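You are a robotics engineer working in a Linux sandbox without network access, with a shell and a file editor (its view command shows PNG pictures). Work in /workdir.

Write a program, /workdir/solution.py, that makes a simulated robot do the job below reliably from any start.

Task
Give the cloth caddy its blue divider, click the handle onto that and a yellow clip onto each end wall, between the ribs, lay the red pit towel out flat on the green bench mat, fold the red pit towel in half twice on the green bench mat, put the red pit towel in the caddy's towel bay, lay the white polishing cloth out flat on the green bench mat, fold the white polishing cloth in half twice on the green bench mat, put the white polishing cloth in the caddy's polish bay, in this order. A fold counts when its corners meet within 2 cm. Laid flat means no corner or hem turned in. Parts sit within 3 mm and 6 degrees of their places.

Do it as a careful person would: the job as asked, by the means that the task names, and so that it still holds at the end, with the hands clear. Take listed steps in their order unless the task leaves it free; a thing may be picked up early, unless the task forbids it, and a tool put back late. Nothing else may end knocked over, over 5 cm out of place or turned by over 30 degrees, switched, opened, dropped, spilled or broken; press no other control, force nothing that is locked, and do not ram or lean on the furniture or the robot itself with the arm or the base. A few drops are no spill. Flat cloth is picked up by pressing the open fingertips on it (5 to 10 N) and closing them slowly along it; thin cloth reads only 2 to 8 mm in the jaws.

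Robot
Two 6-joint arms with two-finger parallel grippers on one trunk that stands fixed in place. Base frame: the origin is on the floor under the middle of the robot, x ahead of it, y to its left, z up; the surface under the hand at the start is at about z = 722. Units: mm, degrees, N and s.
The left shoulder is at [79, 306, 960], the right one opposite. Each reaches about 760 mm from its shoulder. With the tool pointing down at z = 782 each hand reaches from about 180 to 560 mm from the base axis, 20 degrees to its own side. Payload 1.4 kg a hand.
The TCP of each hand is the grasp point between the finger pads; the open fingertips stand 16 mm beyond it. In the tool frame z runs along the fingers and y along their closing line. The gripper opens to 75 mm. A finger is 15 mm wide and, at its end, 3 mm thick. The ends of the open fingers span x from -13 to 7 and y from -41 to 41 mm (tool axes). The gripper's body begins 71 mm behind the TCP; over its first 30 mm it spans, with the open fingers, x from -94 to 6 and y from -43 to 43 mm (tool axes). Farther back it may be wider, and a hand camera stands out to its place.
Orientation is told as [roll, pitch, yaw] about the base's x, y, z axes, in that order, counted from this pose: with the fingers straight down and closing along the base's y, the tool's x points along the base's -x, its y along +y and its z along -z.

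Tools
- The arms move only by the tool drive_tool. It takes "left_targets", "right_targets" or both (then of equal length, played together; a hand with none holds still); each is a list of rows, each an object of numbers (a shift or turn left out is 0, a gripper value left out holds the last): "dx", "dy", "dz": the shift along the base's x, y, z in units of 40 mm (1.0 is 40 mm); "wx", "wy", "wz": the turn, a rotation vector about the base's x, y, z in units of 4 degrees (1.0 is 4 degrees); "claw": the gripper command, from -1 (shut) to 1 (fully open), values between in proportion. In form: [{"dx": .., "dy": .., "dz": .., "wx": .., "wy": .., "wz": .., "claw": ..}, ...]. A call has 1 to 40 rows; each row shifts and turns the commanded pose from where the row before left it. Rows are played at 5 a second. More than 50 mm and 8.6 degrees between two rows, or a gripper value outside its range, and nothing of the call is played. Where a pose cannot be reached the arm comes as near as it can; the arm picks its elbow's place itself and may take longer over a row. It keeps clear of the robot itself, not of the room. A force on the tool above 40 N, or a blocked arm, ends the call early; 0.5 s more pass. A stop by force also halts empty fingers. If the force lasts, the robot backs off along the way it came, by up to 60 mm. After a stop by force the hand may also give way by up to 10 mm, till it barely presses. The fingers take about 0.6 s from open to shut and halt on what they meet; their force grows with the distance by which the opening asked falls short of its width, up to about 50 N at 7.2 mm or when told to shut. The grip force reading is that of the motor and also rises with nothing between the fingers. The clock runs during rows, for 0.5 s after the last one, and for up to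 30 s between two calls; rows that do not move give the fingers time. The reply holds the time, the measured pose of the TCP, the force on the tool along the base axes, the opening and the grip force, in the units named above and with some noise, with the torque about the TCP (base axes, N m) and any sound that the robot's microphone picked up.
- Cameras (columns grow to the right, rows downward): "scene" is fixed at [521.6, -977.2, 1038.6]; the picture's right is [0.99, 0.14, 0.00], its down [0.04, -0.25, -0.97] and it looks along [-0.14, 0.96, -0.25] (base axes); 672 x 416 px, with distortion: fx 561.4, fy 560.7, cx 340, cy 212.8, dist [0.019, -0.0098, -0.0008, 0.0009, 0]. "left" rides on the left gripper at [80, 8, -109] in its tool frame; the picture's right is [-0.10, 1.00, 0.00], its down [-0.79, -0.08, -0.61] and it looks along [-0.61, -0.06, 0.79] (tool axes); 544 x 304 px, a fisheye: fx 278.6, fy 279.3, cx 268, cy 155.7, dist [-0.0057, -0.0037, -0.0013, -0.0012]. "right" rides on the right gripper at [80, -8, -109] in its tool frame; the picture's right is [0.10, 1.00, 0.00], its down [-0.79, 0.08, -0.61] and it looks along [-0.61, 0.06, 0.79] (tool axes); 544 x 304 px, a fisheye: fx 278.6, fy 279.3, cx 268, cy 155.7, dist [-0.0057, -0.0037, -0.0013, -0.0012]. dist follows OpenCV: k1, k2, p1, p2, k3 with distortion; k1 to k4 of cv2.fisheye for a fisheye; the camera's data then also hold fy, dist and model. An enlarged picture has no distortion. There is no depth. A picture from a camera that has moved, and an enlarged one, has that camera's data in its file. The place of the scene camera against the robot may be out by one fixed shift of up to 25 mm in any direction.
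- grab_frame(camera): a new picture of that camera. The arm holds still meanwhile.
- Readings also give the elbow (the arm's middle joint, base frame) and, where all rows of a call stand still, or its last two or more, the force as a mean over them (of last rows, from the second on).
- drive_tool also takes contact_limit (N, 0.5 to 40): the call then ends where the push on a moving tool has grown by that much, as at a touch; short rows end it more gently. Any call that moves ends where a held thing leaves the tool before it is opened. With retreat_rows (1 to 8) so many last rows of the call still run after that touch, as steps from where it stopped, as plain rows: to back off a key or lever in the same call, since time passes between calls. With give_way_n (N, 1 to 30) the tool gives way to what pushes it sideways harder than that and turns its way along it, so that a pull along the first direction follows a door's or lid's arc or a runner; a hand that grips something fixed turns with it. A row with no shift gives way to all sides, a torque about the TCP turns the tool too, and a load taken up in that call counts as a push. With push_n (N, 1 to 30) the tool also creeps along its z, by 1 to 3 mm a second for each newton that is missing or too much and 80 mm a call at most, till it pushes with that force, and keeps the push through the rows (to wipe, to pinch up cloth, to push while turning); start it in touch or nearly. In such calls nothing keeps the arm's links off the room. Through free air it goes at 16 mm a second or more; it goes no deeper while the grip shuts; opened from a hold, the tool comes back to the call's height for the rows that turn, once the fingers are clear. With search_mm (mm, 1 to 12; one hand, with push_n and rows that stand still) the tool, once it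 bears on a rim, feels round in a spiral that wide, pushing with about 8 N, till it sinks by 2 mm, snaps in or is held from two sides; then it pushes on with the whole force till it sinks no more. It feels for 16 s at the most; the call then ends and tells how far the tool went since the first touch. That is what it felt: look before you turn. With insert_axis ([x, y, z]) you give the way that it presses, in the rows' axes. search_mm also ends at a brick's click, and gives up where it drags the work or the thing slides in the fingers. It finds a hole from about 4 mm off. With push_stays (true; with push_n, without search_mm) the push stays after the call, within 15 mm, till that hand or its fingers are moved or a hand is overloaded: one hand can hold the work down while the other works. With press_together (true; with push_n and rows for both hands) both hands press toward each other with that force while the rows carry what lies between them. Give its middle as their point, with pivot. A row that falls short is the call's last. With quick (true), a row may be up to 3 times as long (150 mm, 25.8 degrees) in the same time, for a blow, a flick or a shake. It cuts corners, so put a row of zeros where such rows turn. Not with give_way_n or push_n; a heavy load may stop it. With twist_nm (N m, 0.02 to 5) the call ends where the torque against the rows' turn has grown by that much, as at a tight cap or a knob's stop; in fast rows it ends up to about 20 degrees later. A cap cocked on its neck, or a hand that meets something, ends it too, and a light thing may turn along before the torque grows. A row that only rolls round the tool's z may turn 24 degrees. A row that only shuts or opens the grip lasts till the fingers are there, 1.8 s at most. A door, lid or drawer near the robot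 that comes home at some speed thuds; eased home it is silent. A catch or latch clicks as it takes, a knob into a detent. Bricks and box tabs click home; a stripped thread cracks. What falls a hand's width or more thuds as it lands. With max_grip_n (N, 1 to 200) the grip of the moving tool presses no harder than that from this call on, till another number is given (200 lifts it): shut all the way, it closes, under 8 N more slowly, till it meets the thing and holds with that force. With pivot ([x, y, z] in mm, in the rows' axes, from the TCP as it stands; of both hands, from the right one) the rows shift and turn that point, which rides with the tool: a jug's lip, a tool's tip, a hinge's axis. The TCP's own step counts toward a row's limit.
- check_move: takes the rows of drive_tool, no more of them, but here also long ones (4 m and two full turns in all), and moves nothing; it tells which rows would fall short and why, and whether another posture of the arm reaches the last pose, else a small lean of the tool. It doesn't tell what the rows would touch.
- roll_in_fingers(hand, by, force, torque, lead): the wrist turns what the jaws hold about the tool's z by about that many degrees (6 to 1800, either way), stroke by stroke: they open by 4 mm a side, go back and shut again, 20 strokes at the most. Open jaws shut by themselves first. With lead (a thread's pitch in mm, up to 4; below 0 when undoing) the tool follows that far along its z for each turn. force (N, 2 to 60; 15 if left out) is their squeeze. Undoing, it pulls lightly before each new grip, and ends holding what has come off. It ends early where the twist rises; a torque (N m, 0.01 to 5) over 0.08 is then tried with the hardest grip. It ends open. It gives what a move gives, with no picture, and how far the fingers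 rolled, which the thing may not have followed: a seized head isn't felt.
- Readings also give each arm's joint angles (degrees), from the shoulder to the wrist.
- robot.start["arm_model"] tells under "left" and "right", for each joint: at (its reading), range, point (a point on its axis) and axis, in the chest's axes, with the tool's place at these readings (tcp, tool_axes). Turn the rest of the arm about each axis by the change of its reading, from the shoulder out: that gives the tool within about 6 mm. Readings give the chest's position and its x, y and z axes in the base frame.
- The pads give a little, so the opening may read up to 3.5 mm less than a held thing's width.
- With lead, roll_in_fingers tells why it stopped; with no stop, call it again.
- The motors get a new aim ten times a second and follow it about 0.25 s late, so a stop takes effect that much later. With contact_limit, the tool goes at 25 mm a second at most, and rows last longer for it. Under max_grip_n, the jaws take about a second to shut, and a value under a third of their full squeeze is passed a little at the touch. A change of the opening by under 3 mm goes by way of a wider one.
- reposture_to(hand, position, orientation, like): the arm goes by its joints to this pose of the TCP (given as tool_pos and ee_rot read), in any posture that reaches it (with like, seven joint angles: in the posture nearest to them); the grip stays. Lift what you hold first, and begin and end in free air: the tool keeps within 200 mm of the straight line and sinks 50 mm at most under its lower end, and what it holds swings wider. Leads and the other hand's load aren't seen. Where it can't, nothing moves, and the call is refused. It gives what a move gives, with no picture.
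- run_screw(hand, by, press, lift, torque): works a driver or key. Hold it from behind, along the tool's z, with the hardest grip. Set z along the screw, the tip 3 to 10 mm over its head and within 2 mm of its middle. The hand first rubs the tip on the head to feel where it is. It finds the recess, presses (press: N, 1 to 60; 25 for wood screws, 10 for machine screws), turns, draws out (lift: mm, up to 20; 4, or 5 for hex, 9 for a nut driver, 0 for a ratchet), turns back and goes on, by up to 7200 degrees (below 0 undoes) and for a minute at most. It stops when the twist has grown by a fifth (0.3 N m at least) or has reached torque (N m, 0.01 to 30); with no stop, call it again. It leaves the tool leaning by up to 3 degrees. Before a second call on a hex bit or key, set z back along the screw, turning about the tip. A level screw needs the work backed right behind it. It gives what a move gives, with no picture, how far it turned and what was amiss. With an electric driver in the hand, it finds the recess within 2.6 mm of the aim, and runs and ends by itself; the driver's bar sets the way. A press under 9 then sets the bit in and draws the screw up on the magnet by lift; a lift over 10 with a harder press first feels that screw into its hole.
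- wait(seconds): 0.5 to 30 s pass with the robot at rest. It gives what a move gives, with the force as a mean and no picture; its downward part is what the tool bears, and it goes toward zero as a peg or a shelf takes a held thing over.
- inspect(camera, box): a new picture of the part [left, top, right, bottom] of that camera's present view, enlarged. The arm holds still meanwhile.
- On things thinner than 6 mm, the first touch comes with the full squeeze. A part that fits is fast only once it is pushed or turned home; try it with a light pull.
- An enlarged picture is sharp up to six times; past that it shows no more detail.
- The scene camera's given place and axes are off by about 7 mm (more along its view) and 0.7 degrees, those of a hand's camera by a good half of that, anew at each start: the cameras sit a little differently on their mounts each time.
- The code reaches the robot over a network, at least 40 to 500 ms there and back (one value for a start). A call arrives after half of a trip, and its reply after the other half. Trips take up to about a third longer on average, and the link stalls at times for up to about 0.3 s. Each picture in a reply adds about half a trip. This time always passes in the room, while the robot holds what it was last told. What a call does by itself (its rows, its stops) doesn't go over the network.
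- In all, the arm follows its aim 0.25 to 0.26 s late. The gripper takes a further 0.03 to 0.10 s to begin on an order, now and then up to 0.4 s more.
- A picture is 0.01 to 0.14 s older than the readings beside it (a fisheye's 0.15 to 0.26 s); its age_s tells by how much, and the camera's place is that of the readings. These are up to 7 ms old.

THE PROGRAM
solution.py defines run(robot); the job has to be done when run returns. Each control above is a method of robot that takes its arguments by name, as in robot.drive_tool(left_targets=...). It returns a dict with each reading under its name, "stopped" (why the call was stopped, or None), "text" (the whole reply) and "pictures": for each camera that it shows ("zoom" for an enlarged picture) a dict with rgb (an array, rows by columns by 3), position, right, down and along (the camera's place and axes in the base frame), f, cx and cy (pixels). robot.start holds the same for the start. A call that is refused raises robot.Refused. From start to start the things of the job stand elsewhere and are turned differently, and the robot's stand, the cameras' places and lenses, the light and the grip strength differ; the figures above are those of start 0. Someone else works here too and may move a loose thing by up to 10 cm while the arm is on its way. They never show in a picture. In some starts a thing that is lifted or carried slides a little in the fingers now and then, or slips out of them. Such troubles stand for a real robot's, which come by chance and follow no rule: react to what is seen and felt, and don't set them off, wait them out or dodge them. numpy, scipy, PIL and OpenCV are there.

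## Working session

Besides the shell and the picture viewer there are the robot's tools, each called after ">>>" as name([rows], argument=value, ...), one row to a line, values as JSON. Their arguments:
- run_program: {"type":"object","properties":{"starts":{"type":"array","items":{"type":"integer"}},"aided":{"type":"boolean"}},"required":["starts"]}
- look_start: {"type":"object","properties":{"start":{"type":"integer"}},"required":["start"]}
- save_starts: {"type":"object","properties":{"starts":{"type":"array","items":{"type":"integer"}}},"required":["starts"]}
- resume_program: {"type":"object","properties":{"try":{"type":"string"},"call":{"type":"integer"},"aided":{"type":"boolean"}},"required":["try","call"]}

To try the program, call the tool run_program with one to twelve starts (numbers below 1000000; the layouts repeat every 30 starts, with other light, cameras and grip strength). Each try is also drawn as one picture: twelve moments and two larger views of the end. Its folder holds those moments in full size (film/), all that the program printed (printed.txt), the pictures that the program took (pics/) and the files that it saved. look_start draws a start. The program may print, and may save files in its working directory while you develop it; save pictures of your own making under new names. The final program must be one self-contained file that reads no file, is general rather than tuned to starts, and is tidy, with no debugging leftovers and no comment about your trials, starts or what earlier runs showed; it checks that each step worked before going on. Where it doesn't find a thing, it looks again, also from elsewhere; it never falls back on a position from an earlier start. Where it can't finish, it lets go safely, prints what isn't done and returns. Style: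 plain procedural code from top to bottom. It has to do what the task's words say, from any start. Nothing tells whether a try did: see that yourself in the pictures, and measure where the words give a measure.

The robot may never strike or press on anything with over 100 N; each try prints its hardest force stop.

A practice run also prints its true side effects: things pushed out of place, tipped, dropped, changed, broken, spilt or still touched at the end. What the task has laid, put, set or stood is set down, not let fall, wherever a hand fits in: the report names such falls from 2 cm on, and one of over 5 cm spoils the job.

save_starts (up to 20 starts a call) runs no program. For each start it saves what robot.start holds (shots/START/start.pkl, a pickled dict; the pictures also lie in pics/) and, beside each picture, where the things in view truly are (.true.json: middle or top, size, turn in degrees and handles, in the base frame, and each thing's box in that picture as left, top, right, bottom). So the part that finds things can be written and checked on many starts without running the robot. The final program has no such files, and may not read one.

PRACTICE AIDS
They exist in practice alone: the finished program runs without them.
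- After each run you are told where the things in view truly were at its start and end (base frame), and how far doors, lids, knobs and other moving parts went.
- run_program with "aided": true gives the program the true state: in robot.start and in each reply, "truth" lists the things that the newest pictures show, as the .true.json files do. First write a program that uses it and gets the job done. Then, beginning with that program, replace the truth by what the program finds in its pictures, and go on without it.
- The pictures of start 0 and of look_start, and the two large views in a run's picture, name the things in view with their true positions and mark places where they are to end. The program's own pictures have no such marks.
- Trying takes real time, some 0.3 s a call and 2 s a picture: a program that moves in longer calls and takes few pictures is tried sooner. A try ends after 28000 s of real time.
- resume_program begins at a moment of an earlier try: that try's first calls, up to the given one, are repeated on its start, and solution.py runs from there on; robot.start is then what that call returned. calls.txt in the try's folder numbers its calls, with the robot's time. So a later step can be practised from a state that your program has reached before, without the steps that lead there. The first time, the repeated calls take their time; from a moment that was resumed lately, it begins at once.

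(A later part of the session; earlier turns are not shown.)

```bash
cd /workdir; cat src/c_parts.py; cat src/y_begin.py src/dbg.py src/e4.py
```

```text
# ---------------------------------------------------------------- finding the parts

SIZE = {'divider': np.array([171.0, 4.0, 62.0]), 'handle': np.array([82.0, 20.0, 20.0]), 'clip': np.array([36.0, 11.0, 18.0])}
COLOUR = {'divider': 'blue', 'handle': 'black', 'clip': 'yellow'}
PLATE, TAB = np.array([171.0, 4.0, 40.0]), np.array([70.0, 4.0, 22.0])
BAY = {'polish': -89.0, 'towel': 89.0}


def part_edges(name):
    if name != 'divider':
        return box_edges(SIZE[name], np.zeros(3), 2.5, 2)
    plate, tab = box_edges(PLATE, -11 * UP, 2, 3), box_edges(TAB, 20 * UP, 2, 2)
    free = np.abs(plate[:, 0, 0]) > np.where(plate[:, 0, 2] > 0, 40, 66)
    return np.vstack([plate[free], tab[tab[:, 0, 2] > 12]])


def fit_part(views, name, pose, spread, span, axes=np.eye(3), pivot=None, colour=None):
    """Fits a part's pose to its outline. Spread: how far it may shift along and turn about the given axes.

    Gives the pose and the share of the outline in view that fits."""
    edges, images = part_edges(name), [tint(view, colour or COLOUR[name]) for view in views]
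    basis = np.kron(np.eye(2), axes) * spread
    pivot = pose[0] if pivot is None else pivot
    state, fitted, share = np.zeros(6), pose, 0.0
    for width, scale in narrowing(span):
        matches, outline_count = [], 0
        for view, image in zip(views, images):
            placed = placed_edges(fitted, edges)
            facing = ((view['camera'][0] - placed[:, :1]) * placed[:, 1:]).sum(2) > 0
            outline = (facing[:, 0] != facing[:, 1]) & np.isfinite(sample(image, project(view, placed[:, :1]))[:, 0])
            found, pixels, normals = find_edges(view, image, placed, width)
            matches.append((view, edges[found & outline, 0], pixels[found & outline], normals[found & outline]))
            outline_count += outline.sum()
        for _ in range(3):
            normal, pull, fitting = np.eye(6), state.copy(), 0
            for view, points, pixels, normals in matches:
                residual, gradient = misfit(view, place(fitted, points), pixels, normals)
                jacobian = by_motion(place(fitted, points), gradient, pivot) @ basis
                weighted = jacobian.T * weights(residual, 2 * scale) * 4
                normal, pull = normal + weighted @ jacobian, pull + weighted @ residual
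                fitting += (np.abs(residual) < 2).sum()
            state -= np.linalg.solve(normal, pull)
            motion = basis @ state
            fitted = pivot + motion[:3] + turn(motion[3:]) @ (pose[0] - pivot), turn(motion[3:]) @ pose[1]
            share = fitting / max(outline_count, 20)
    note_part(views, name, fitted, share)
    return fitted, share


def part_evidence(view, name, grid):
    """How much each point of a grid looks like a part, from -1 to 1."""
    pixels = project(view, grid)
    if name != 'handle':
        return np.sign(sample(tint(view, COLOUR[name]), pixels))
    light = sample(np.where(view['hidden'], np.nan, view['rgb'].mean(2)), pixels)
    around = cv2.morphologyEx(np.nan_to_num(light), cv2.MORPH_CLOSE, np.ones((35, 35)))
    evidence = np.clip((0.65 - light / (np.minimum(around, np.percentile(np.nan_to_num(light), 80)) + 1)) * 6, -1, 1)
    floor = local(frame('caddy'), sight_crossing(view, grid, FLOOR))
    on_label = (np.abs(np.abs(floor[..., 0] - 20) - 89) < LABEL[0] / 2 + 1) & (np.abs(floor[..., 1]) < LABEL[1] / 2 + 1)
    on_wall = over_caddy(view, grid, RIM, 0) != over_caddy(view, grid, FLOOR, -8)
    evidence[on_label | on_wall] = np.minimum(evidence[on_label | on_wall], 0.3)
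    evidence[(sample(tint(view, 'grey'), pixels) < -0.1) | (sample(tint(view, 'not green'), pixels) < -0.1)] = -1
    return evidence


def spot_part(views, name, centre, radius, known):
    """Looks for an upright part around a point on the surface that it stands on. Gives its pose, or None."""
    size = SIZE[name]
    grid = ground(centre + size[2] / 2 * UP, radius, 1.5 if radius < 120 else 3)
    layers = []
    for view in views:
        layers.append(np.nan_to_num(part_evidence(view, name, grid)))
        for other, other_size in known:
            layers[-1][sample(np.float32(cover(view, place(other, box_corners(other_size + 1)))), project(view, grid)) > 0.5] = -0.3
    pose, score = find_rectangle((np.mean(layers, 0) + np.max(layers, 0)) / 2, grid, size + [0, 16 * (name == 'divider'), 0], 8)
    note('spot', name, score)
    if score < 0.38:
        return None
    pose, share = fit_part(views, name, pose, np.array([8, 8, 0.5, 0.05, 0.05, 8]), 20 if name == 'divider' else 7)
    return pose if share > 0.45 else None


def find_parts(hand, name):
    """Finds the loose parts of one kind. Gives their poses, and the boxes of all loose parts seen near them."""
    polish, towel = (place(frame('caddy'), [BAY[bay], 0, FLOOR]) for bay in ('polish', 'towel'))
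    mat = at_height(frame('mat')[0], MAT_TOP)
    places = [(polish, 90, (0, 60)), (polish, 90, (-60, 30)), (mat + [0, 90, 0], 170, (0,)), (towel, 90, (0, 40)), (polish, 200, (0, 60))]
    if name == 'divider':
        places = [(at_height(mat, FLOOR) + [x, y, 0], 200, (0,)) for x, y in ((160, 50), (160, -100), (0, 0), (160, 220))]
    for centre, radius, spins in places:
        views = []
        for spin in spins:
            travel(hand, sight_pose(hand, centre, 170 + 0.7 * radius, spin, 30 * (name == 'divider'), 0.15 + 0.005 * abs(spin)), 75)
            views.append(look(hand))
            if locate(blanked(views[-1], S['fixed']))['caddy'] < 0.3 and centre is polish:
                calibrate_on(hand, 'caddy', [(340, 0, 0)], True)
        boxes = []
        for kind in ('divider',) if name == 'divider' else ('clip', 'clip', 'handle')[:2 + (name == 'handle')]:
            pose = spot_part(views, kind, centre, radius, boxes + S['fixed'])
            boxes += [(pose, SIZE[kind])] if pose else []
        if any(size is SIZE[name] for _, size in boxes):
            return [pose for pose, size in boxes if size is SIZE[name]], boxes
    raise RuntimeError(f'no loose {name} was found standing upright')


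# ---------------------------------------------------------------- choosing a grip

def grips(name):
    """The ways to hold a part: a cost, the tool's pose in the part's frame, and the width between the jaws."""
    if name == 'divider':
        options = [(abs(tilt - 36) / 10, [0, 0, 22], 90, tilt, 8, TAB[0]) for tilt in range(24, 52, 3)]
    else:
        options = [(abs(tilt) / 10 + abs(shift) / 5, [shift, 0, 4], 0, tilt, 8, SIZE[name][1])
                   for tilt in range(-16, 33, 8) for shift in np.arange(-2, 3) * SIZE[name][0] / 8]
    if name == 'clip':
        options += [(2 + abs(tilt) / 10 + depth / 8, [0, 0, 9], 90, tilt, depth, SIZE[name][0])
                    for tilt in [*range(-24, 32, 8), *range(32, 56, 2)] for depth in ((8, 12, 16) if tilt > 40 else (8,))]
    for cost, point, heading, tilt, depth, width in options:
        rotation = aim(UP, heading, tilt)[1]
        yield cost, (point - rotation @ [1, 0, TIP[2] - depth], rotation), width


def hand_points(hand, gap):
    body = np.array([[x, y, -71] for x in np.linspace(-94, 6, 11) for y in np.linspace(-43, 43, 9)])
    camera = place(S['mount'][hand], box_corners([24] * 3, [0, 0, -15]))
    stalk = camera.mean(0) + [[-x, 0, 4] for x in range(0, 90, 6)]
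    return np.vstack([finger_points(gap, -1), finger_points(gap, 1), body, camera, (camera[::2] + camera[1::2]) / 2, stalk])


def caddy_walls():
    boxes = [(centre, size) for side in (-1, 1) for centre, size in
             (([0, 90 * side], [368, 8]), ([180 * side, 0], [8, 188]), ([0, 80 * side], [12, 12]))]
    return [(compose(frame('caddy'), (np.r_[centre, TABLE], np.eye(3))), np.r_[size, 2 * (RIM - TABLE)]) for centre, size in boxes]


def clearance(points, boxes):
    room = points[:, 2].min() - TABLE + 2
    for pose, size in boxes:
        beyond = np.abs(local(pose, points)) - size / 2
        room = min(room, (length(np.maximum(beyond, 0)) + np.minimum(beyond.max(1), 0)).min())
    return room


def awkwardness(hand, pose, points, boxes):
    """A cost that grows as a pose nears the limits of the arm or brings the hand close to something."""
    spare = min(reserve(hand, pose), reserve(hand, raised(pose, 35)) + 5)
    if spare < -5:
        return np.inf
    room = clearance(place(pose, points), boxes)
    return np.inf if room < 0 else max(0, 16 - spare) ** 2 / 50 + max(0, 9 - room) ** 2 / 5


def either_way(pose):
    return [pose, (pose[0], pose[1] @ yaw(180))]


def choose_carry(hand, name, source, target, loose, seat):
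    """The best way for a hand to take a part from one pose to another."""
    best, shapes = {'cost': np.inf}, {}
    around = caddy_walls() + S['fixed'] + [box for box in loose if box[0] is not source]
    for cost, grip, width in grips(name):
        gap = min(75, width + 13)
        if gap not in shapes:
            shapes[gap] = hand_points(hand, gap)
        carry = {'hand': hand, 'name': name, 'grip': grip, 'width': width, 'gap': gap, 'cost': cost}
        for key, pose, boxes in (('target', target, S['fixed'] if seat else around), ('source', source, around)):
            if carry['cost'] < best['cost']:
                costs = [awkwardness(hand, compose(way, grip), shapes[gap], boxes) for way in either_way(pose)]
                carry.update({key: either_way(pose)[np.argmin(costs)], 'cost': carry['cost'] + min(costs)})
        if carry['cost'] < best['cost']:
            best = carry
    return best


def choose_carries(hand, name, sources, seat, loose, direct=True):
    """The carries that bring one of the parts to its seat: one, or two with a change of grip on the mat."""
    options = [(0 if direct else np.inf, [choose_carry(hand, name, source, seat, loose, True)]) for source in sources]
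    if name != 'divider' and min(extra + carries[0]['cost'] for extra, carries in options) > 12:
        spots = [(at_height(frame('mat')[0], MAT_TOP + SIZE[name][2] / 2) + [x, y, 0], yaw(angle))
                 for x in (-90, -20, 50) for y in (120, 60) for angle in range(0, 180, 20)]
        onward = [choose_carry(hand, name, spot, seat, loose, True) for spot in spots if all(length(spot[0] - box[0][0]) > 65 for box in loose)]
        options += [(2 + 3 * (helper != hand), [choose_carry(helper, name, source, last['source'], loose, False), last])
                    for last in sorted(onward, key=lambda carry: carry['cost'])[:16] if last['cost'] < np.inf
                    for helper in SIDE for source in sources]
    costs = [extra + sum(carry['cost'] for carry in carries) for extra, carries in options]
    if min(costs) == np.inf:
        raise RuntimeError(f'the {name} stands where it cannot be gripped')
    note_carries(options[np.argmin(costs)][1])
    return options[np.argmin(costs)][1]


# ---------------------------------------------------------------- fitting the parts

ENTRY = {'divider': 40.0, 'handle': 16.0, 'clip': 15.0}  # how far above its seat a part first meets the caddy or the divider


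def seat_of(name, end=0):
    height = {'divider': FLOOR + 31, 'handle': FLOOR + 56, 'clip': RIM - 6}[name]
    return compose(frame('caddy'), (np.array([177.5 * end, 0, height]), yaw(90)))


def as_felt(view, pose):
    """Corrects a pose found in a view by what the arm's model is off by there."""
    return compose(true_pose(view['hand'], view['read'], errors_of(view['hand'])), compose(invert(view['tool']), pose))


def holds(carry):
    return -4.5 < opening(carry['hand']) - carry['width'] < 1.5


def let_go(hand, gap, lift=40):
    relax(hand)
    plan(hand, claw=opening(hand), rows=1)
    plan(hand, claw=gap, rows=2)
    pause(hand, 2)
    plan(hand, raised(goal(hand), lift), step=12)
    if not play():
        plan(hand, raised(goal(hand), lift), step=12)
        play()


def pick(carry):
    """Grips a part and lifts it. Tells whether the hand has it."""
    hand, name = carry['hand'], carry['name']
    change_to(hand)
    travel(hand, raised(compose(carry['source'], carry['grip']), 42), carry['gap'])
    view = look(hand)
    locate(blanked(view, S['fixed']))
    source, share = fit_part([view], name, carry['source'], np.array([3, 3, 1, 0.2, 0.2, 3]), 12)
    if share < (0.25 if name == 'handle' else 0.45):
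        return False
    pose = as_felt(view, compose(source, carry['grip']))
    settle(hand, raised(pose, 24 if name == 'divider' else 19), 1.0 if name == 'divider' else 1.6, 4)
    plan(hand, pose, step=5)
    arrived = play() and tool(hand)[0][2] - pose[0][2] < 4
    note('at grip', tips(hand) - place(pose, TIP))
    if arrived:
        plan(hand, claw=carry['width'] - 3, rows=4)
        plan(hand, claw=0, rows=1)
        pause(hand, 1)
        play()
    note('closed', opening(hand))
    if not arrived or not holds(carry):
        let_go(hand, carry['gap'])
        return False
    plan(hand, raised(pose, 20), step=6)
    plan(hand, raised(pose, 50), step=15)
    play()
    return holds(carry)


def lower(hand, pose, force=0.0):
    """Goes down to a pose in short stages for as long as the hand follows. Gives the height that is left."""
    left = tool(hand)[0][2] - pose[0][2]
    for _ in range(8):
        before = left
        plan(hand, raised(pose, max(-1, left - 10)), rows=4, push=-force * UP)
        play()
        left = tool(hand)[0][2] - pose[0][2]
        note('lower', force, tool(hand)[0] - pose[0], S['reply'][hand + '_wrist_force'])
        if left < 1.5 or before - left < 3:
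            break
    return left


def wiggle(hand, pose, radius):
    for angle in np.arange(1, 17) * 45:
        plan(hand, (pose[0] + yaw(angle)[:, 0] * radius * angle / 720, pose[1]), rows=1)
    plan(hand, pose, rows=1)
    play()


def measure_hold(carry, view, colour=None):
    """Finds how the part sits in the fingers. Tells whether it shows there."""
    pose, share = fit_part([view], carry['name'], compose(view['tool'], invert(carry['grip'])), np.array([3, 1, 3, 1.5, 4, 1.5]),
                           32, view['tool'][1], place(view['tool'], [0, 0, 8]), colour)
    if share > 0.45:
        carry['grip'] = compose(invert(pose), view['tool'])
    return share > 0.45


def set_down(carry):
    hand = carry['hand']
    travel(hand, raised(compose(carry['target'], carry['grip']), 20))
    measure_hold(carry, look(hand, FINGERS), 'not green' if carry['name'] == 'handle' else None)
    plan(hand, raised(compose(carry['target'], carry['grip']), -1), step=4)
    play()
    let_go(hand, carry['gap'])


def insert(carry):
    """Puts the held part into its seat and lets go of it. Tells whether it went in."""
    hand, name, entry = carry['hand'], carry['name'], ENTRY[carry['name']]
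    seat = compose(invert(frame('caddy')), carry['target'])
    for attempt in range(5):
        if name == 'handle':  # it is too glossy to be measured against the caddy
            travel(hand, sight_pose(hand, at_height(frame('mat')[0], MAT_TOP) + [-50, 60, 0], 170, slant=0.5))
            measure_hold(carry, look(hand, FINGERS), 'not green')
        travel(hand, raised(compose(carry['target'], carry['grip']), entry + 14))
        if name != 'handle':
            measure_hold(carry, look(hand, AHEAD if name == 'divider' else FINGERS))
        view = look(hand, WIDE)
        if not holds(carry):
            return False
        note('locate', locate(blanked(view, S['fixed'] + [(compose(view['tool'], invert(carry['grip'])), SIZE[name])]), 7))
        pose = as_felt(view, compose(compose(frame('caddy'), seat), carry['grip']))
        settle(hand, raised(pose, entry + 4))
        note_truth('above', name, seat, tips(hand) - place(pose, TIP))
        left = lower(hand, pose)
        if left > entry - 5:
            note_truth('stuck', name, seat, tips(hand) - place(pose, TIP))
            wiggle(hand, raised(pose, left - 4), 5)
            left = lower(hand, pose)
        if left < entry - 3:
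            for force in (8, 18):
                left = lower(hand, pose, force)
            note_truth('pushed', name, seat, tips(hand) - place(pose, TIP))
        if left < max(entry - 7, 0) and left < 12:
            let_go(hand, carry['gap'])
            note_truth('released', name, seat, 0)
            return True
        relax(hand)
        plan(hand, raised(pose, entry + 14), step=8)
        play()
    raise RuntimeError(f'the {name} does not go into its place')


def press_home(hand, name, seat):
    """Presses on a part's top with the shut fingers. Gives how far above its seat the part then is."""
    top = seat[0] + SIZE[name][2] / 2 * UP
    poses = [aim(top, heading, tilt) for tilt in range(0, 58, 3) for heading in outward(hand, top) + np.array([0, -15, 15, 30])]
    shape = hand_points(hand, 0)
    pose = min(poses, key=lambda pose: awkwardness(hand, pose, shape, S['fixed'][:2] if name == 'clip' else []) + 10 * pose[1][2, 2])
    pose = top - pose[1] @ [np.interp(-pose[1][2, 0], [0, 0.2], [1, 7]), 0, TIP[2]], pose[1]
    travel(hand, raised(pose, 14), 0, top[2] + 45)
    settle(hand, raised(pose, 4), 1.3, 3)
    lower(hand, pose)
    left = lower(hand, pose, 22)
    plan(hand, rows=2, push=np.zeros(3))
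    plan(hand, raised(pose, 40), step=15)
    play()
    return left


def clear_way():
    """Moves the loose parts that the divider would land on to the mat."""
    for _ in range(6):
        change_to('left')
        _, loose = find_parts('left', 'handle')
        spans = [local(frame('caddy'), place(pose, box_corners(size)))[:, 0] for pose, size in loose]
        blocking = [box for box, span in zip(loose, spans) if span.min() < 11 and span.max() > -11]
        if not blocking:
            return
        name = 'clip' if blocking[0][1] is SIZE['clip'] else 'handle'
        carry = choose_carries('left', name, [blocking[0][0]], seat_of(name, name == 'clip'), loose, False)[0]
        if pick(carry):
            set_down(carry)
    raise RuntimeError("a loose part stays in the divider's way")


def mount(hand, name, end=0):
    """Finds a loose part and fits it to the caddy."""
    for _ in range(5):
        change_to(hand)
        sources, loose = find_parts(hand, name)
        carries = choose_carries(hand, name, sources, seat_of(name, end), loose)
        if len(carries) == 2:
            if not pick(carries[0]):
                continue
            set_down(carries[0])
        if pick(carries[-1]) and insert(carries[-1]):
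            press_home(hand, name, seat_of(name, end))
            note_truth('pressed', name, compose(invert(frame('caddy')), seat_of(name, end)), 0)
            S['fixed'].append((seat_of(name, end), SIZE[name]))
            return
    raise RuntimeError(f'the {name} could not be picked up and fitted')


def begin(robot):
    S.clear()
    S.update(robot=robot, reply=robot.start, command={}, goal={}, lead={}, trim={}, push={}, fixed=[], clicks=0,
             queue={hand: [] for hand in SIDE}, calibration=np.r_[ARM_GUESS, ARM_GUESS, np.zeros(6)],
             covariance=np.diag(np.r_[ARM_SPREAD, ARM_SPREAD, np.ones(6)] ** 2))
    S['claw'] = {hand: opening(hand) for hand in SIDE}
    S['mount'] = {hand: compose(invert(reading(hand)), picture_pose(robot.start['pictures'][hand])) for hand in SIDE}
    for hand in SIDE:
        forget_command(hand)


import pickle, time, os, threading, traceback, sys
cv2.setNumThreads(1)
np.set_printoptions(suppress=True,linewidth=200,precision=1,floatmode='fixed')
LOG=[];VIEWS=[];TRUTH={};T0=time.time()
START=int(os.getcwd().split('start')[-1].split('_')[0])
def log(*a):
    with open('log.txt','a') as f: print(len(LOG),*[round(x,2) if isinstance(x,float) else {k:round(float(y),2) for k,y in x.items()} if isinstance(x,dict) else x for x in a],file=f)
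class Spy:
    def __init__(s,robot): s.r=robot;s.start=robot.start;s.Refused=robot.Refused;s.note(robot.start)
    def note(s,r):
        for n in {t['name'] for t in r.get('truth',[])}: TRUTH[n]=[t for t in r['truth'] if t['name']==n]
    def __getattr__(s,name):
        def f(**k):
            t=time.time();r=getattr(s.r,name)(**k);s.note(r)
            d={a:b for a,b in r.items() if a!='pictures'}
            who='>'.join(x.name for x in traceback.extract_stack()[:-1] if x.name in globals() and x.name not in('run','main','play','look'))
            LOG.append((name,k,d,dict(S['command']),who,time.time()-t,{h:goal(h) for h in SIDE},S['calibration'].copy()))
            if 'left_tool_pos' in r:
                x=[l for l in r['text'].split('\n') if l and not l.startswith(('left_','right_','chest','time','left joints','right joints','stops so'))]
                if x and not all('mean' in l for l in x): log('TEXT',who,x)
            return r
        return f
def note(*a): log(*a)
NAMES={'clip':'yellow label clip','handle':'carrying handle','divider':'blue divider'}
def true_part(name,near):
    c=TRUTH['cloth caddy'][0];C=(np.array(c['centre'])*FLAT,yaw(c['yaw']+90))
    t=min(TRUTH[NAMES[name]],key=lambda t:length(local(C,t['centre'])-near))
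    return local(C,t['centre']),t['yaw']-c['yaw']-90,t.get('tilt')
def note_part(views,name,pose,share):
    for v in views: v.setdefault('parts',[]).append((name,pose))
    q=compose(invert(frame('caddy')),pose);x=[q[0]]
    if NAMES[name] in TRUTH: p,a,t=true_part(name,q[0]);x=['err',q[0]-p,wrap(bearing(q[1][:,0])-a,180),'tilt',t,np.degrees(np.arccos(min(1,q[1][2,2])))]
    log('fit',name,share,*x)
def note_truth(what,name,seat,felt):
    x=[]
    if NAMES[name] in TRUTH: p,a,t=true_part(name,seat[0]);x=['true',p-seat[0],wrap(a-90,180),t]
    log(what,name,'felt',felt,*x)
def note_carries(cs):
    for c in cs: log('carry',c['hand'],c['name'],'cost',c['cost'],'w',c['width'],'tilt',np.degrees(np.arcsin(-c['grip'][1][2,0])),place(c['grip'],TIP),c['target'][0])
_settle=settle
def settle(hand,pose,*a):
    n=len(LOG);r=_settle(hand,pose,*a);log('settle',r,len(LOG)-n,tips(hand)-place(pose,TIP));return r
_look=look
def look(hand,box=AHEAD):
    v=_look(hand,box);v['call']=len(LOG);v['who']=LOG[-1][4];v['gap']=opening(hand);v['tools']={h:tool(h) for h in SIDE}
    flush();VIEWS.append(v);return v
def flush():
    for i,v in enumerate(VIEWS):
        if 'rgb' in v and i<len(VIEWS)-2: VIEWS[i]={a:b for a,b in v.items() if a not in('rgb','hidden')}
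    if VIEWS: VIEWS[-1].setdefault('cal',S['calibration'].copy())
def dump():
    flush();pickle.dump((LOG,[{a:b for a,b in v.items() if a not in('rgb','hidden')} for v in VIEWS],{k:v for k,v in S.items() if k not in('robot','reply')}),open('log.pkl','wb'))
def run(robot):
    def dog(): log('WATCHDOG'); dump(); os._exit(3)
    t=threading.Timer(LIMIT,dog); t.daemon=True; t.start()
    try: main(Spy(robot))
    except Exception: log('EXC',traceback.format_exc()[-700:])
    finally: log('END sim',S['reply']['time_s'],'real',time.time()-T0,'cpu',time.process_time()); dump(); t.cancel()
LIMIT=1000
def main(robot):
    begin(robot);survey();clear_way();change_to('right');calibrate_on('right', 'caddy', [(190, -20, 40)], False)
    for h,n,e in(('right','divider',0),('left','handle',0),('left','clip',-1),('left','clip',1)):
        log('=====',n,e,S['reply']['time_s']);mount(h,n,e)
    travel('left',sight_pose('left',at_height(frame('caddy')[0],TABLE),280,20,20),75);look('left',WIDE)
```

```bash
cd /workdir; cat runs/008_start10/log.txt | tail -40; cat lib.py show.py mock.py
```

```text
125 closed 24.2
131 spot clip 0.81
131 fit clip 0.8 err [-0.1  0.4  0.4] -1.9 tilt 0 0.0
131 spot clip 0.74
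131 fit clip 0.8 err [ 0.9  0.1 -0.1] 0.24 tilt 0 0.0
131 carry left clip cost 1.19 w 11.0 tilt 8.0 [-1.9  0.0 -4.3] [279.3  44.3 760.0]
134 fit clip 0.91 err [ 0.1 -1.1  0.1] 0.46 tilt 0 0.01
138 settle True 4 [-0.7  1.0 -1.2]
139 at grip [-0.6  1.9 11.4]
139 closed 24.1
145 spot clip 0.82
145 fit clip 0.83 err [-0.2  0.4  0.3] -1.65 tilt 0 0.0
145 spot clip 0.74
145 fit clip 0.83 err [ 0.9  0.0 -0.0] -0.27 tilt 0 0.0
145 carry left clip cost 1.23 w 11.0 tilt 8.0 [-1.9  0.0 -4.3] [279.3  44.4 760.0]
148 fit clip 0.87 err [ 0.1 -0.9 -0.0] 0.44 tilt 0 0.02
152 settle True 4 [-1.3 -0.5  0.0]
153 at grip [-1.4  0.2 11.1]
153 closed 23.5
159 spot clip 0.81
159 fit clip 0.82 err [-0.1  0.3  0.4] -1.34 tilt 0 0.0
159 spot clip 0.75
159 fit clip 0.8 err [ 1.0  0.1 -0.0] 0.1 tilt 0 0.0
159 carry left clip cost 1.19 w 11.0 tilt 8.0 [-1.9  0.0 -4.3] [279.3  44.6 760.0]
162 fit clip 0.91 err [ 0.4 -1.0 -0.0] 0.56 tilt 0 0.03
164 settle True 2 [-0.4 -1.3  0.4]
165 at grip [ 0.3 -0.5 12.9]
165 closed 23.6
166 EXC Traceback (most recent call last):
  File "solution.py", line 1141, in run
    try: main(Spy(robot))
         ~~~~^^^^^^^^^^^^
  File "solution.py", line 1148, in main
    log('=====',n,e,S['reply']['time_s']);mount(h,n,e)
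                                          ~~~~~^^^^^^^
  File "solution.py", line 1072, in mount
    raise RuntimeError(f'the {name} could not be picked up and fitted')
RuntimeError: the clip could not be picked up and fitted

166 END sim 269.1 real 426.4 cpu 5.06
import glob,pickle,os,sys,json
from mont import mont
exec(''.join(open(f).read() for f in sorted(glob.glob('/workdir/src/[a-d]_*.py'))))
np.set_printoptions(suppress=True,linewidth=200,precision=1,floatmode='fixed')
def load(D):
    L,V,st=pickle.load(open(D+'/log.pkl','rb'));S.clear();S.update(st);fs=sorted(glob.glob(D+'/pics/*_zoom.png'))
    ins=[i+1 for i,e in enumerate(L) if e[0]=='inspect']
    for v in V: v['file']=fs[ins.index(v['call'])]
    return L,V
def full(v):
    v=dict(v,rgb=cv2.imread(v['file'])[...,::-1].astype(np.float32));S['calibration']=v['cal'].copy()
    v['hidden']=cover(v,place(v['tool'],box_corners([100,130,40],[-42,0,-82])))
    for s in(-1,1): v['hidden']|=cover(v,place(v['tool'],finger_points(v['gap'],s,1.2)))
    return v
def dots(im,v,P,col,r=1):
    for u in project(v,np.reshape(P,(-1,3))):
        if abs(u).max()<2000: cv2.circle(im,tuple((u*8).round().astype(int).tolist()),int(r*8),col,-1,cv2.LINE_AA,3)
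def overlay(v):
    v=full(v);im=cv2.imread(v['file'])
    for n,c,e in LANDMARKS: e=placed_edges(frame(n),e);dots(im,v,e[in_sight(v,c,e),0],(0,0,255),.7)
    cv2.drawContours(im,cv2.findContours(np.uint8(v['hidden']),0,1)[0],-1,(255,0,255))
    for n,p in v.get('parts',[]): dots(im,v,placed_edges(p,part_edges(n))[:,0],(255,0,0) if n!='divider' else (0,255,255),.7)
    return im
exec(open('/workdir/lib.py').read())
L,V=load(sys.argv[1]);V=eval('V['+sys.argv[2]+']') if ':' in sys.argv[2] else [v for v in V if v['call'] in eval('['+sys.argv[2]+']')]
n=min(len(V),int(sys.argv[3]) if len(sys.argv)>3 else 4)
mont([overlay(v) for v in V],'/workdir/v/a.png',n,min(1,3.3/n),['%d %s'%(v['call'],v['who'][-30:]) for v in V])
"""Dry run of solution.py against a kinematic stand-in with a crude renderer (no physics)."""
import sys,os,pickle,json,time,copy,traceback,numpy as np,cv2
from scipy.spatial.transform import Rotation as Rot
M={};exec(open('/workdir/src/a_motion.py').read()+open('/workdir/src/b_vision.py').read(),M);globals().update({k:v for k,v in M.items() if k[0]!='_'})
class Robot:
    class Refused(Exception): pass
    def __init__(s,n):
        s.start=pickle.load(open(f'/workdir/shots/{n%30}/start.pkl','rb'));th={};s.rng=np.random.default_rng(n)
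        for c in ['scene','left','right']:
            for t in json.load(open(f'/workdir/shots/{n%30}/pics/000_{c}.true.json'))['things']: th[(t['name'],str(t.get('centre')))]=t
        s.start['truth']=list(th.values());s.st={k:copy.deepcopy(v) for k,v in s.start.items() if k!='pictures'};s.st['text']='';s.n=0;s.low=1e9;s.lim={}
        s.cmd={h:(np.array(s.st[h+'_tool_pos']),Rot.from_euler('xyz',s.st[h+'_ee_rot'],degrees=True).as_matrix()@DOWN) for h in SIDE}
        s.q={h:inverse(h,s.cmd[h]) for h in SIDE};s.err={h:ARM_GUESS+ARM_SPREAD*s.rng.normal(size=21)*.8 for h in SIDE}
        s.mount={h:compose(invert(s.cmd[h]),picture_pose(s.start['pictures'][h])) for h in SIDE}
        T={t['name']:t for t in s.st['truth']};s.T=T;s.cad=np.array(T['cloth caddy']['centre'])*FLAT;s.mat=s.cad+[-25,-268,0]
        s.parts=[dict(name=t['name'],pose=(np.array(t['centre']),yaw(t['yaw'])),size=np.array(t['size']),held=None) for t in s.st['truth'] if t['name'] in('blue divider','carrying handle','yellow label clip')]
        s.cloth={k:np.array(T[k]['corners'])*FLAT+726*UP for k in('red pit towel','white polishing cloth') if k in T};s.hold={};s.done={k:0 for k in s.cloth}
    def true(s,h): return compose(base_error(h,s.err[h]),forward(h,s.q[h]+joint_error(s.err[h],s.q[h])-PLAY*np.tanh((inverse(h,s.cmd[h])-s.q[h])/.3)))
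    def upd(s):
        for P,t in zip(s.parts,[t for t in s.st['truth'] if t['name'] in('blue divider','carrying handle','yellow label clip')]): t['centre']=P['pose'][0].tolist();t['yaw']=bearing(P['pose'][1][:,0])
    def reply(s): s.upd();s.n+=1;assert s.n<3000;return dict(copy.deepcopy(s.st),pictures={})
    def wait(s,seconds): s.st['time_s']+=seconds;return s.reply()
    def relay(s,k):
        s.done[k]+=1;d=s.done[k];a=130 if k[0]=='r' else 125
        P=[[[-130,60],[-70,60],[-50,130],[110,-60],[60,-110]],[[-a,a],[a-50,a],[a,a-50],[a,-a],[-a,-a]],[[-a,a],[a,a],[a,-a],[-a,-a]],[[-a,a],[0,a],[0,-a],[-a,-a]],[[-a,0],[0,0],[0,-a],[-a,-a]]]
        if d<=5: p=np.array(P[d-1])+s.mat[:2]
        else: p=np.array(P[2])/2+s.cad[:2]+[89 if k[0]=='r' else -89,0]
        s.cloth[k]=np.c_[p,[727]*len(p)];s.T[k]['own_corners']=s.cloth[k][[0,2,3,4] if d<3 else [0,1,2,3]].tolist();s.T[k]['lies_open']=[.5,.9,1,.5,.25,.25][min(d,6)-1]
    def drive_tool(s,**k):
        ns={len(k[h+'_targets']) for h in SIDE if h+'_targets' in k};assert len(ns)==1 and 1<=min(ns)<=40,ns
        json.dumps(k,allow_nan=False);q=3 if k.get('quick') else 1
        for i in range(min(ns)):
          for h in SIDE:
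            if h+'_targets' not in k: continue
            r=k[h+'_targets'][i]
            d=40*np.array([r.get(a,0) for a in('dx','dy','dz')],float);w=4*np.array([r.get(a,0) for a in('wx','wy','wz')],float)
            assert np.linalg.norm(d)<=50*q and np.linalg.norm(w)<=8.6*q and abs(r.get('claw',0))<=1,(d,w)
            s.cmd[h]=(s.cmd[h][0]+d,turn(w)@s.cmd[h][1]);c=inverse(h,s.cmd[h]);b=(DEAD_BAND-PLAY)*s.rng.uniform(.9,1.2,6)
            if (c<JOINT_LOW-[5,5,12,5,5,5]).any() or (c>JOINT_HIGH+3.9).any(): s.lim.setdefault('>'.join([x.name for x in traceback.extract_stack()][3:-3]),(s.n,h,c.round().tolist()))
            s.q[h]=np.clip(s.q[h],c-b,c+b);p,R=forward(h,s.q[h]);t=s.true(h);tip=place(t,TIP);s.low=min(s.low,tip[2])
            s.st[h+'_tool_pos']=list(p.round(1));s.st[h+'_ee_rot']=list(Rot.from_matrix(R@DOWN).as_euler('xyz',degrees=True).round(1))
            if 'claw' in r:
                g=37.5*(r['claw']+1)
                for P in s.parts:
                    wd=abs(t[1][:,1]@P['pose'][1]).round()@np.minimum(P['size'],70)
                    if P['held'] and P['held'][0]==h:
                        if g>wd: P['held']=None
                        else: g=wd-1;P['pose']=compose(t,P['held'][1])
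                    elif g<wd<=s.st[h+'_opening'] and (abs(local(P['pose'],tip))<P['size']/2+6).all(): P['held']=(h,compose(invert(t),P['pose']));g=wd-1
                if g<3 and h not in s.hold and s.st[h+'_opening']>=3 and tip[2]<735:
                    for n_,C in s.cloth.items():
                        if cv2.pointPolygonTest(np.float32(C[:,:2]),tuple(map(float,tip[:2])),True)>-25: s.hold[h]=n_
                if h in s.hold:
                    if g>8:
                        n_=s.hold.pop(h)
                        if not s.hold: s.relay(n_)
                    else: g=3
                s.st[h+'_opening']=g
        s.st['time_s']+=.2*min(ns)+.8
        return s.reply()
    def grab_frame(s,camera): s.n+=1;return dict(stopped=None,text='',truth=s.st['truth'],pictures={camera:s.start['pictures'][camera]})
    def inspect(s,camera,box):
        h=camera;s.n+=1;s.st['time_s']+=.4
        if h=='scene': return dict(stopped=None,text='',truth=s.st['truth'],pictures={'zoom':s.start['pictures'][h]})
        a=(np.array([[x,y] for x in np.linspace(box[0],box[2],3) for y in np.linspace(box[1],box[3],3)])-[268,155.7])/278.6;r=length(a)[:,None]+1e-9;a=a/r*np.tan(r)
        f=544/np.ptp(a,axis=0).max();c=272-f*(a.max(0)+a.min(0))/2;e=s.err[h];t=s.true(h)
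        v=dict(camera=compose(t,(s.mount[h][0]+e[6:9],turn(e[9:12])@s.mount[h][1])),f=f*3,centre=(c-.4)*3+1);im=np.full((1632,1632,3),190,np.uint8)
        def draw(P,col,hull=True):
            P=np.array(P,float)
            if hull: P=(P[:,None,None]+(P[None,:,None]-P[:,None,None])*np.linspace(0,1,30)[:,None]).reshape(-1,3);P=P[local(v['camera'],P)[:,2]>15]
            if len(P)>2: u=project(v,P).round().astype(np.int32);cv2.fillPoly(im,[cv2.convexHull(u) if hull else u],col)
        draw(box_corners([700,1800,0],s.mat+[155,200,722]),(205,170,115));draw(box_corners([320,330,0],s.mat+724*UP),(85,145,112))
        draw(box_corners(CADDY,s.cad+743.8*UP),(165,168,172))
        for x in(-69,109): draw(box_corners(LABEL,s.cad+[x,0,726.6]),(70,70,72))
        draw(box_corners([40,130,4],s.cad+[165,-193,724]),(130,130,132))
        for n_,C in s.cloth.items(): draw(C,(205,75,68) if n_[0]=='r' else (215,215,210),False)
        for P in sorted(s.parts,key=lambda P:-length(P['pose'][0]-v['camera'][0])):
            if P['name'][0]=='b': [draw(place(P['pose'],b),(30,165,210)) for b in(box_corners([171,4,40],[0,0,-11]),box_corners([70,4,22],[0,0,20]))]
            else: draw(place(P['pose'],box_corners(P['size'])),(45,44,43) if P['name'][0]=='c' else (235,205,45))
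        for sd in(-1,1): draw(place(t,finger_points(s.st[h+'_opening'],sd)[::1][[0,2,15,17,-1,-3,-16,-18]]*[1,1,1]-np.array([[0,0,0],[0,sd*1.4,0]]+[[0,0,0]]*2+[[0,sd*12,0],[0,0,0],[0,sd*12,0],[0,0,0]])),(65,65,63))
        im=cv2.GaussianBlur(cv2.resize(im,(544,544),interpolation=cv2.INTER_AREA),(0,0),.7);cv2.imwrite('pics/%03d_zoom.png'%s.n,im[...,::-1])
        p,R=compose(forward(h,s.q[h]),s.mount[h])
        return dict(stopped=None,text='',truth=s.st['truth'],pictures={'zoom':dict(rgb=im,position=p,right=R[:,0],down=R[:,1],along=R[:,2],f=f,cx=c[0],cy=c[1])})
for n in map(int,sys.argv[1:]):
    d=f'/tmp/mock_start{n}';os.system(f'rm -rf {d}; mkdir -p {d}/pics');os.chdir(d);G={'__name__':'solution'};t=time.time()
    exec(compile(open('/workdir/solution.py').read(),'/workdir/solution.py','exec'),G);r=Robot(n)
    try: G['run'](r)
    except Exception: traceback.print_exc()
    print(n,'calls',r.n,'sim s',round(r.st['time_s']),'lowest',round(r.low),'cpu',round(time.time()-t,1),list(r.lim.items())[:2],flush=True);os.system('grep -A14 EXC log.txt 2>/dev/null|grep -v "\\^"|tail -8')
```

```bash
cd /workdir; cat src/e2.py src/e3.py; ls runs | tr '\n' ' '; nproc; free -g
```

```text
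LIMIT=620
def main():
    n=int(os.getcwd().split('start')[-1]); log(time.strftime('%X'))
    if n>=30: calib(n)
    else: cloth(n)
    log(time.strftime('%X'))
def calib(n):
    rng=np.random.default_rng(n)
    mat=np.array(S['truth']['green bench mat']['top']); cad=np.array(S['truth']['cloth caddy']['centre'])
    go('left',[300,350,950],rot([0,0,0]))
    for h in ('right','left'):
        k=0
        for _ in range(3000):
            c=mat+[0,60,0] if h=='right' else cad+[0,-70,-20]
            p=c+rng.uniform([-170,-150,0],[170,150,0])+[0,0,rng.uniform(125,300)]
            R=rv([0,0,azim(h,p)])@rv([rng.uniform(-20,20),rng.uniform(-25,25),0])@rot([0,0,rng.uniform(-100,100)])
            cam=p+R@[80,0,-109]; al=R@[-.3,0,.95]; hit=cam+al*(724-cam[2])/al[2]
            if not ok(h,p,R,8) or np.any(np.abs(hit-c)[:2]>[170,170]): continue
            k+=1
            play(h,rows_to(h,p,R,joint=True)+[{}]*2)
            call('inspect',camera=h,box=[90,0,454,200])
            if k<2: call('grab_frame',camera=h); call('inspect',camera=h,box=[150,0,394,200]); call('inspect',camera=h,box=[110,0,434,60])
            call('wait',seconds=0.5)
            if k%4==0:
                for i in range(8):
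                    q=ik(h,*S['cmd'][h])+rng.normal(size=6)*[.7,1.2,1,1.5,1,1]
                    if ok(h,*fk(h,q)): go(h,*fk(h,q),n=2)
                call('wait',seconds=1)
            if k==22: break
        for c in (40,10,0,75):
            go(h,claw=c,n=3);call('inspect',camera=h,box=[170,60,370,260])
        go(h,[300,350*SIDE[h],980],rot([0,0,0]),joint=True)
    call('grab_frame',camera='scene')
def corners(N): return np.array(S['truth'][N]['own_corners'])
def top(h,mat,N):
    go(h,*at(h,mat+[60,0,235],0,10),75,step=45)
    call('inspect',camera=h,box=[110,0,434,60]); log(S['truth'][N])
def lay(h,mat,L,spin):
    a=mat+[110,-120,L+10]; b=mat+[-110,110,35]
    play(h,rows_to(h,*at(h,a,spin))+rows_to(h,*at(h,a+[-10,10,-50],spin),step=30)+rows_to(h,*at(h,b,spin),step=30)+rows_to(h,claw=40,n=1)+rows_to(h,b+[-20,20,90]))
def pinch(h,N,i,inset,gap):
    C=corners(N); cen=np.array(S['truth'][N]['centre'])
    d=unit((cen-C[i])*[1,1,0]); g=C[i]+inset*d; g[2]=740
    spin=(np.degrees(np.arctan2(d[1],d[0]))-azim(h,g)+90)%180-90
    R=orient(h,g,spin); g=g-R@[-3,0,16]*[1,1,0]
    play(h,rows_to(h,g+45*UP,R,gap,joint=True)+rows_to(h,g+10*UP,step=12))
    g=g+(S['cmd'][h][0]-pose(h)[0])*[1,1,0]
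    play(h,rows_to(h,g-14*UP,step=5)+[{}]+rows_to(h,claw=0,n=5)+[{}]*2+rows_to(h,g+50*UP,step=25))
    return spin
def airgrab(h,c,hang):
    o='left' if h=='right' else 'right'
    g=c+[0,0,18]; R=orient(h,g,0,66); g=g+R[:,2]*0
    play(h,rows_to(h,g-R[:,2]*80,R,70,joint=True)+rows_to(h,g,step=20))
    e=g-pose(h)[0]
    call('inspect',camera=h,box=[150,30,394,274])
    play(h,rows_to(h,g+e*.8,n=1)+rows_to(h,claw=0,n=3)+[{}])
def cloth(n):
    h='right'; k=[2,6,20,1,9,5,12,3].index(n); N=['white polishing cloth','red pit towel'][k//4]; k%=4
    mat=np.array(S['truth']['green bench mat']['top'])
    go('left',*at('left',mat+[-130,230,250],0,50),joint=True)
    inset,gap=[(25,30),(32,40),(22,50),(28,22)][k]
    if N[0]=='w':
        g=np.array(S['truth'][N]['centre'])
        go(h,*at(h,[g[0],g[1],830]),60)
        play(h,rows_to(h,[g[0],g[1],738],step=20)+rows_to(h,claw=0,n=3)+[{}]+rows_to(h,[g[0]+30,g[1]+50,950]))
        call('grab_frame',camera='left');C=corners(N); i=np.argmin(C[:,2])
        lay(h,mat,950-C[i,2],0); top(h,mat,N)
    else: i=0; go(h,*at(h,[480,-400,900]))
    for rep in range(2):
        for t in range(3):
            spin=pinch(h,N,i,inset+6*t,gap+6*t)
            if S['last']['right_opening']>0.8: break
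            call('inspect',camera=h,box=[170,20,370,220]); log('MISS')
        p=[mat[0]-40,mat[1]+20,1150]
        play(h,rows_to(h,*at(h,p,spin),step=45)+[{}])
        call('inspect',camera='left',box=[110,0,434,304]); log(S['truth'][N])
        C=corners(N); a=i; i=np.argmin(C[:,2])
        if rep==0: lay(h,mat,1150-C[i,2],spin); top(h,mat,N)
    cen=np.array(S['truth'][N]['centre']); toleft=unit(([60,300,0]-cen)*[1,1,0])
    b=max([(a+1)%4,(a+3)%4],key=lambda j:(C[j]-cen)@toleft)
    airgrab('left',C[b],cen)
    call('grab_frame',camera='scene'); log(S['truth'][N])
    def both(c,half,tilt,n):
        return {x:rows_to(x,*at(x,c+[0,SIDE[x]*half,0],{'left':-30,'right':spin}[x],tilt),n=n,step=42) for x in SIDE}
    play2(both(mat+[-40,0,330],115,45,14))
    call('grab_frame',camera='scene'); log(S['truth'][N])
    play2(both(mat+[130,0,310],115,45,8))
    play2(both(mat+[-120,0,45],115,10,16))
    call('grab_frame',camera='scene')
    play2({x:rows_to(x,claw=30,n=2)+rows_to(x,S['cmd'][x][0]+[-30,10*SIDE[x],70]) for x in SIDE})
    go('left',[300,200,950],rot([0,0,0]),joint=True)
    top(h,mat,N)
LIMIT=420
def tru(n): return [(np.array(t['centre']),t['yaw']) for t in TRUTH[n]]
def main(robot):
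    begin(robot);views=survey()
    cad=tru('cloth caddy')[0][0]*FLAT
    log('cal',S['calibration'][42:],cad,np.sqrt(np.diag(S['covariance']))[42:],'cam',errors_of('left')[6:9],errors_of('right')[6:9])
    def rep(n,N,p):
        if p is None: return log(n,'NONE')
        q=local(frame('caddy'),p[0])+cad;t=min(tru(N),key=lambda t:length(t[0]-q))
        log(n,q-t[0],wrap(bearing(p[1][:,0])-S['calibration'][47]-t[1],180),np.array(S['fit'])*100)
    park('right');v,m=view_bay('left','polish',120)
    rep('handle','carrying handle',spot_part(v,'handle',m,90));a=spot_part(v,'clip',m,90);rep('clip','yellow label clip',a)
    if a: rep('clip','yellow label clip',spot_part(v,'clip',m,90,[a]))
    rng=np.random.default_rng(START)
    for h,c,hd,tl in(('left',[-89,0,790],-60,0),('left',[177,0,790],0,53),('right',[0,0,800],0,45)):
        park('left' if h=='right' else 'right')
        for i in range(2):
            P=aim(place(frame('caddy'),c)+rng.normal(size=3)*2,hd,tl)
            if i==0: travel(h,raised(P,15))
            n=len(LOG);r=settle(h,P,.6,8);log('settle',h,r,len(LOG)-n,place(tool(h),TIP)-place(P,TIP))
            v=look(h);f=locate(v);log('  seen',round(f['caddy'],2),place(v['tool'],TIP)-place(P,TIP),turn_vector(v['tool'][1]@P[1].T))
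    h='right';m=at_height(frame('mat')[0],MAT_TOP)
    travel(h,aim(m+[130,75,130],0,33));v=look(h);locate(v)
    rep('divider','blue divider',spot_part(v,'divider',at_height(m+[150,50,0],FLOOR),220))
    tl=[0,45][START%2];P=aim(m+[tl*2,0,0],[70,10][START%2],tl)
    travel(h,raised(P,25),0);settle(h,raised(P,2));S['lead'][h]*=0
    for d in(6,14,22,30):
        plan(h,raised(P,-d),step=3);pause(h,2);play()
        log('press',d,S['reply'][h+'_wrist_force'],place(tool(h),TIP)-place(P,TIP),inverse(h,S['command'][h])-inverse(h,reading(h)))
    plan(h,raised(P,60));play()
003_start0 004_start2 004_start20 004_start6 004_start9 005_start12 005_start2 005_start20 005_start30 005_start31 005_start37 005_start5 005_start54 005_start6 005_start9 006_start1 006_start12 006_start2 006_start20 006_start3 006_start30 006_start31 006_start37 006_start5 006_start54 006_start6 006_start9 007_start0 007_start1 007_start10 007_start13 007_start15 007_start17 007_start18 007_start24 007_start25 007_start29 007_start4 007_start7 008_start1 008_start10 008_start13 008_start17 008_start21 008_start29 008_start7 008_start8 2
               total        used        free      shared  buff/cache   available
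Mem:               3           0           3           0           0           3
Swap:              0           0           0
```

```bash
cd /workdir; grep -n "" runs/008_start10/log.txt | sed -n '14,75p' | cut -c1-170; python3 show.py runs/008_start10 127,130,134,148 4
```

```text
14:46 closed 69.3
15:49 fit divider 0.83 err [ 1.4 -1.9  1.1] -0.31 tilt 1 0.7
16:50 locate {'mat': 1.0, 'caddy': 0.9}
17:52 settle True 2 [ 0.1 -0.3  0.6]
18:52 above divider felt [ 0.1 -0.3 44.6] true [-1.0 -1.0 44.0] 0.0 1
19:53 lower 0.0 [ 0.7  0.0 35.8] [1.7, 0.5, 1.9]
20:54 lower 0.0 [ 0.7 -0.5 27.4] [1.9, 0.5, 1.0]
21:55 lower 0.0 [ 0.8 -0.2 17.9] [0.9, -0.1, 2.4]
22:56 lower 0.0 [ 1.0  0.2 10.1] [0.9, -0.4, 2.1]
23:57 lower 0.0 [ 0.5 -0.2  3.1] [1.1, -0.1, 2.6]
24:58 lower 0.0 [ 0.7 -0.1  0.3] [2.1, 0.7, 2.0]
25:59 lower 8 [ 0.4  0.1 -1.6] [-0.8, -0.3, 10.1]
26:60 lower 18 [-4.4 -0.8 -5.7] [0.2, -0.1, 21.2]
27:60 pushed divider felt [-4.4 -0.9 -5.7] true [0.0 0.0 0.0] 0.0 0
28:61 released divider felt 0 true [-1.0 -1.0  3.0] 0.0 3
29:64 settle False 3 [-1.5 -3.7 -0.9]
30:65 lower 0.0 [-1.8 -3.7  2.7] [-3.1, -4.7, 5.2]
31:66 lower 22 [-3.5 -4.1 -2.8] [-2.9, -3.8, 26.9]
32:67 pressed divider felt 0 true [0.0 0.0 0.0] 0.0 0
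33:67 ===== handle 0 107.5
34:72 spot clip 0.83
35:72 fit clip 0.79 err [0.3 0.2 0.3] -1.72 tilt 0 0.0
36:72 spot clip 0.74
37:72 fit clip 0.88 err [ 1.1 -0.0  0.0] -2.07 tilt 0 0.0
38:72 spot handle 0.66
39:72 fit handle 0.96 err [ 0.9 -0.0 -1.0] -1.03 tilt 0 0.0
40:72 carry left handle cost 0.81 w 20.0 tilt 8.0 [-1.9  0.0 -4.3] [457.4  43.1 782.0]
41:75 fit handle 0.65 err [-0.3 -3.0 -1.7] -1.03 tilt 0 0.07
42:76 settle True 1 [-1.3 -0.1 -0.5]
43:77 at grip [-3.6  2.1 -0.0]
44:78 closed 18.7
45:81 fit handle 0.5 err [-0.7 -1.0 -2.8] -0.38 tilt 9 9.4
46:83 locate {'mat': 0.98, 'caddy': 0.85}
47:88 settle False 5 [-2.1  0.3  4.1]
48:88 above handle felt [-2.1  0.3 24.1] true [-2.0  2.0 26.0] 0.0 1
49:89 lower 0.0 [-3.4  0.9 14.4] [-2.1, 2.5, 3.1]
50:90 lower 0.0 [ 0.3 -0.6  5.3] [1.0, 0.1, 2.4]
51:91 TEXT mount>insert>lower ['heard: snap']
52:91 lower 0.0 [-0.6 -1.5  4.0] [1.9, -0.5, 6.2]
53:92 lower 8 [-1.3 -1.4  3.2] [2.4, 0.1, 14.5]
54:93 lower 18 [-1.9 -0.7  2.0] [-1.5, 2.1, 22.7]
55:93 pushed handle felt [-1.9 -0.6  2.0] true [0.0 0.0 6.0] 0.0 1
56:94 released handle felt 0 true [0.0 0.0 6.0] 0.0 0
57:97 settle False 3 [ 0.9 -1.1  5.2]
58:98 lower 0.0 [ 0.8 -1.7  9.0] [1.6, -0.3, 11.3]
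59:99 lower 22 [-3.6  1.4  0.5] [0.9, 0.0, 31.6]
60:100 pressed handle felt 0 true [ 0.0 -1.0  6.0] 0.0 0
61:100 ===== clip -1 168.2
62:105 spot clip 0.82
63:105 fit clip 0.83 err [-0.0  0.3  0.4] -1.67 tilt 0 0.0
64:105 spot clip 0.74
65:105 fit clip 0.9 err [1.0 0.1 0.0] -1.63 tilt 0 0.0
66:105 carry left clip cost 1.16 w 11.0 tilt 8.0 [-1.9  0.0 -4.3] [279.5  44.0 760.0]
67:108 fit clip 0.83 err [ 0.1 -0.7  0.1] 0.53 tilt 0 0.02
68:112 settle False 4 [-1.7  1.7 -0.6]
69:113 at grip [ 0.6  0.7 12.0]
70:113 closed 24.2
71:119 spot clip 0.82
72:119 fit clip 0.83 err [-0.0  0.4  0.4] -1.62 tilt 0 0.0
73:119 spot clip 0.75
74:119 fit clip 0.83 err [ 1.0  0.1 -0.1] 0.03 tilt 0 0.0
75:119 carry left clip cost 1.18 w 11.0 tilt 8.0 [-1.9  0.0 -4.3] [279.3  44.2 760.0]
```

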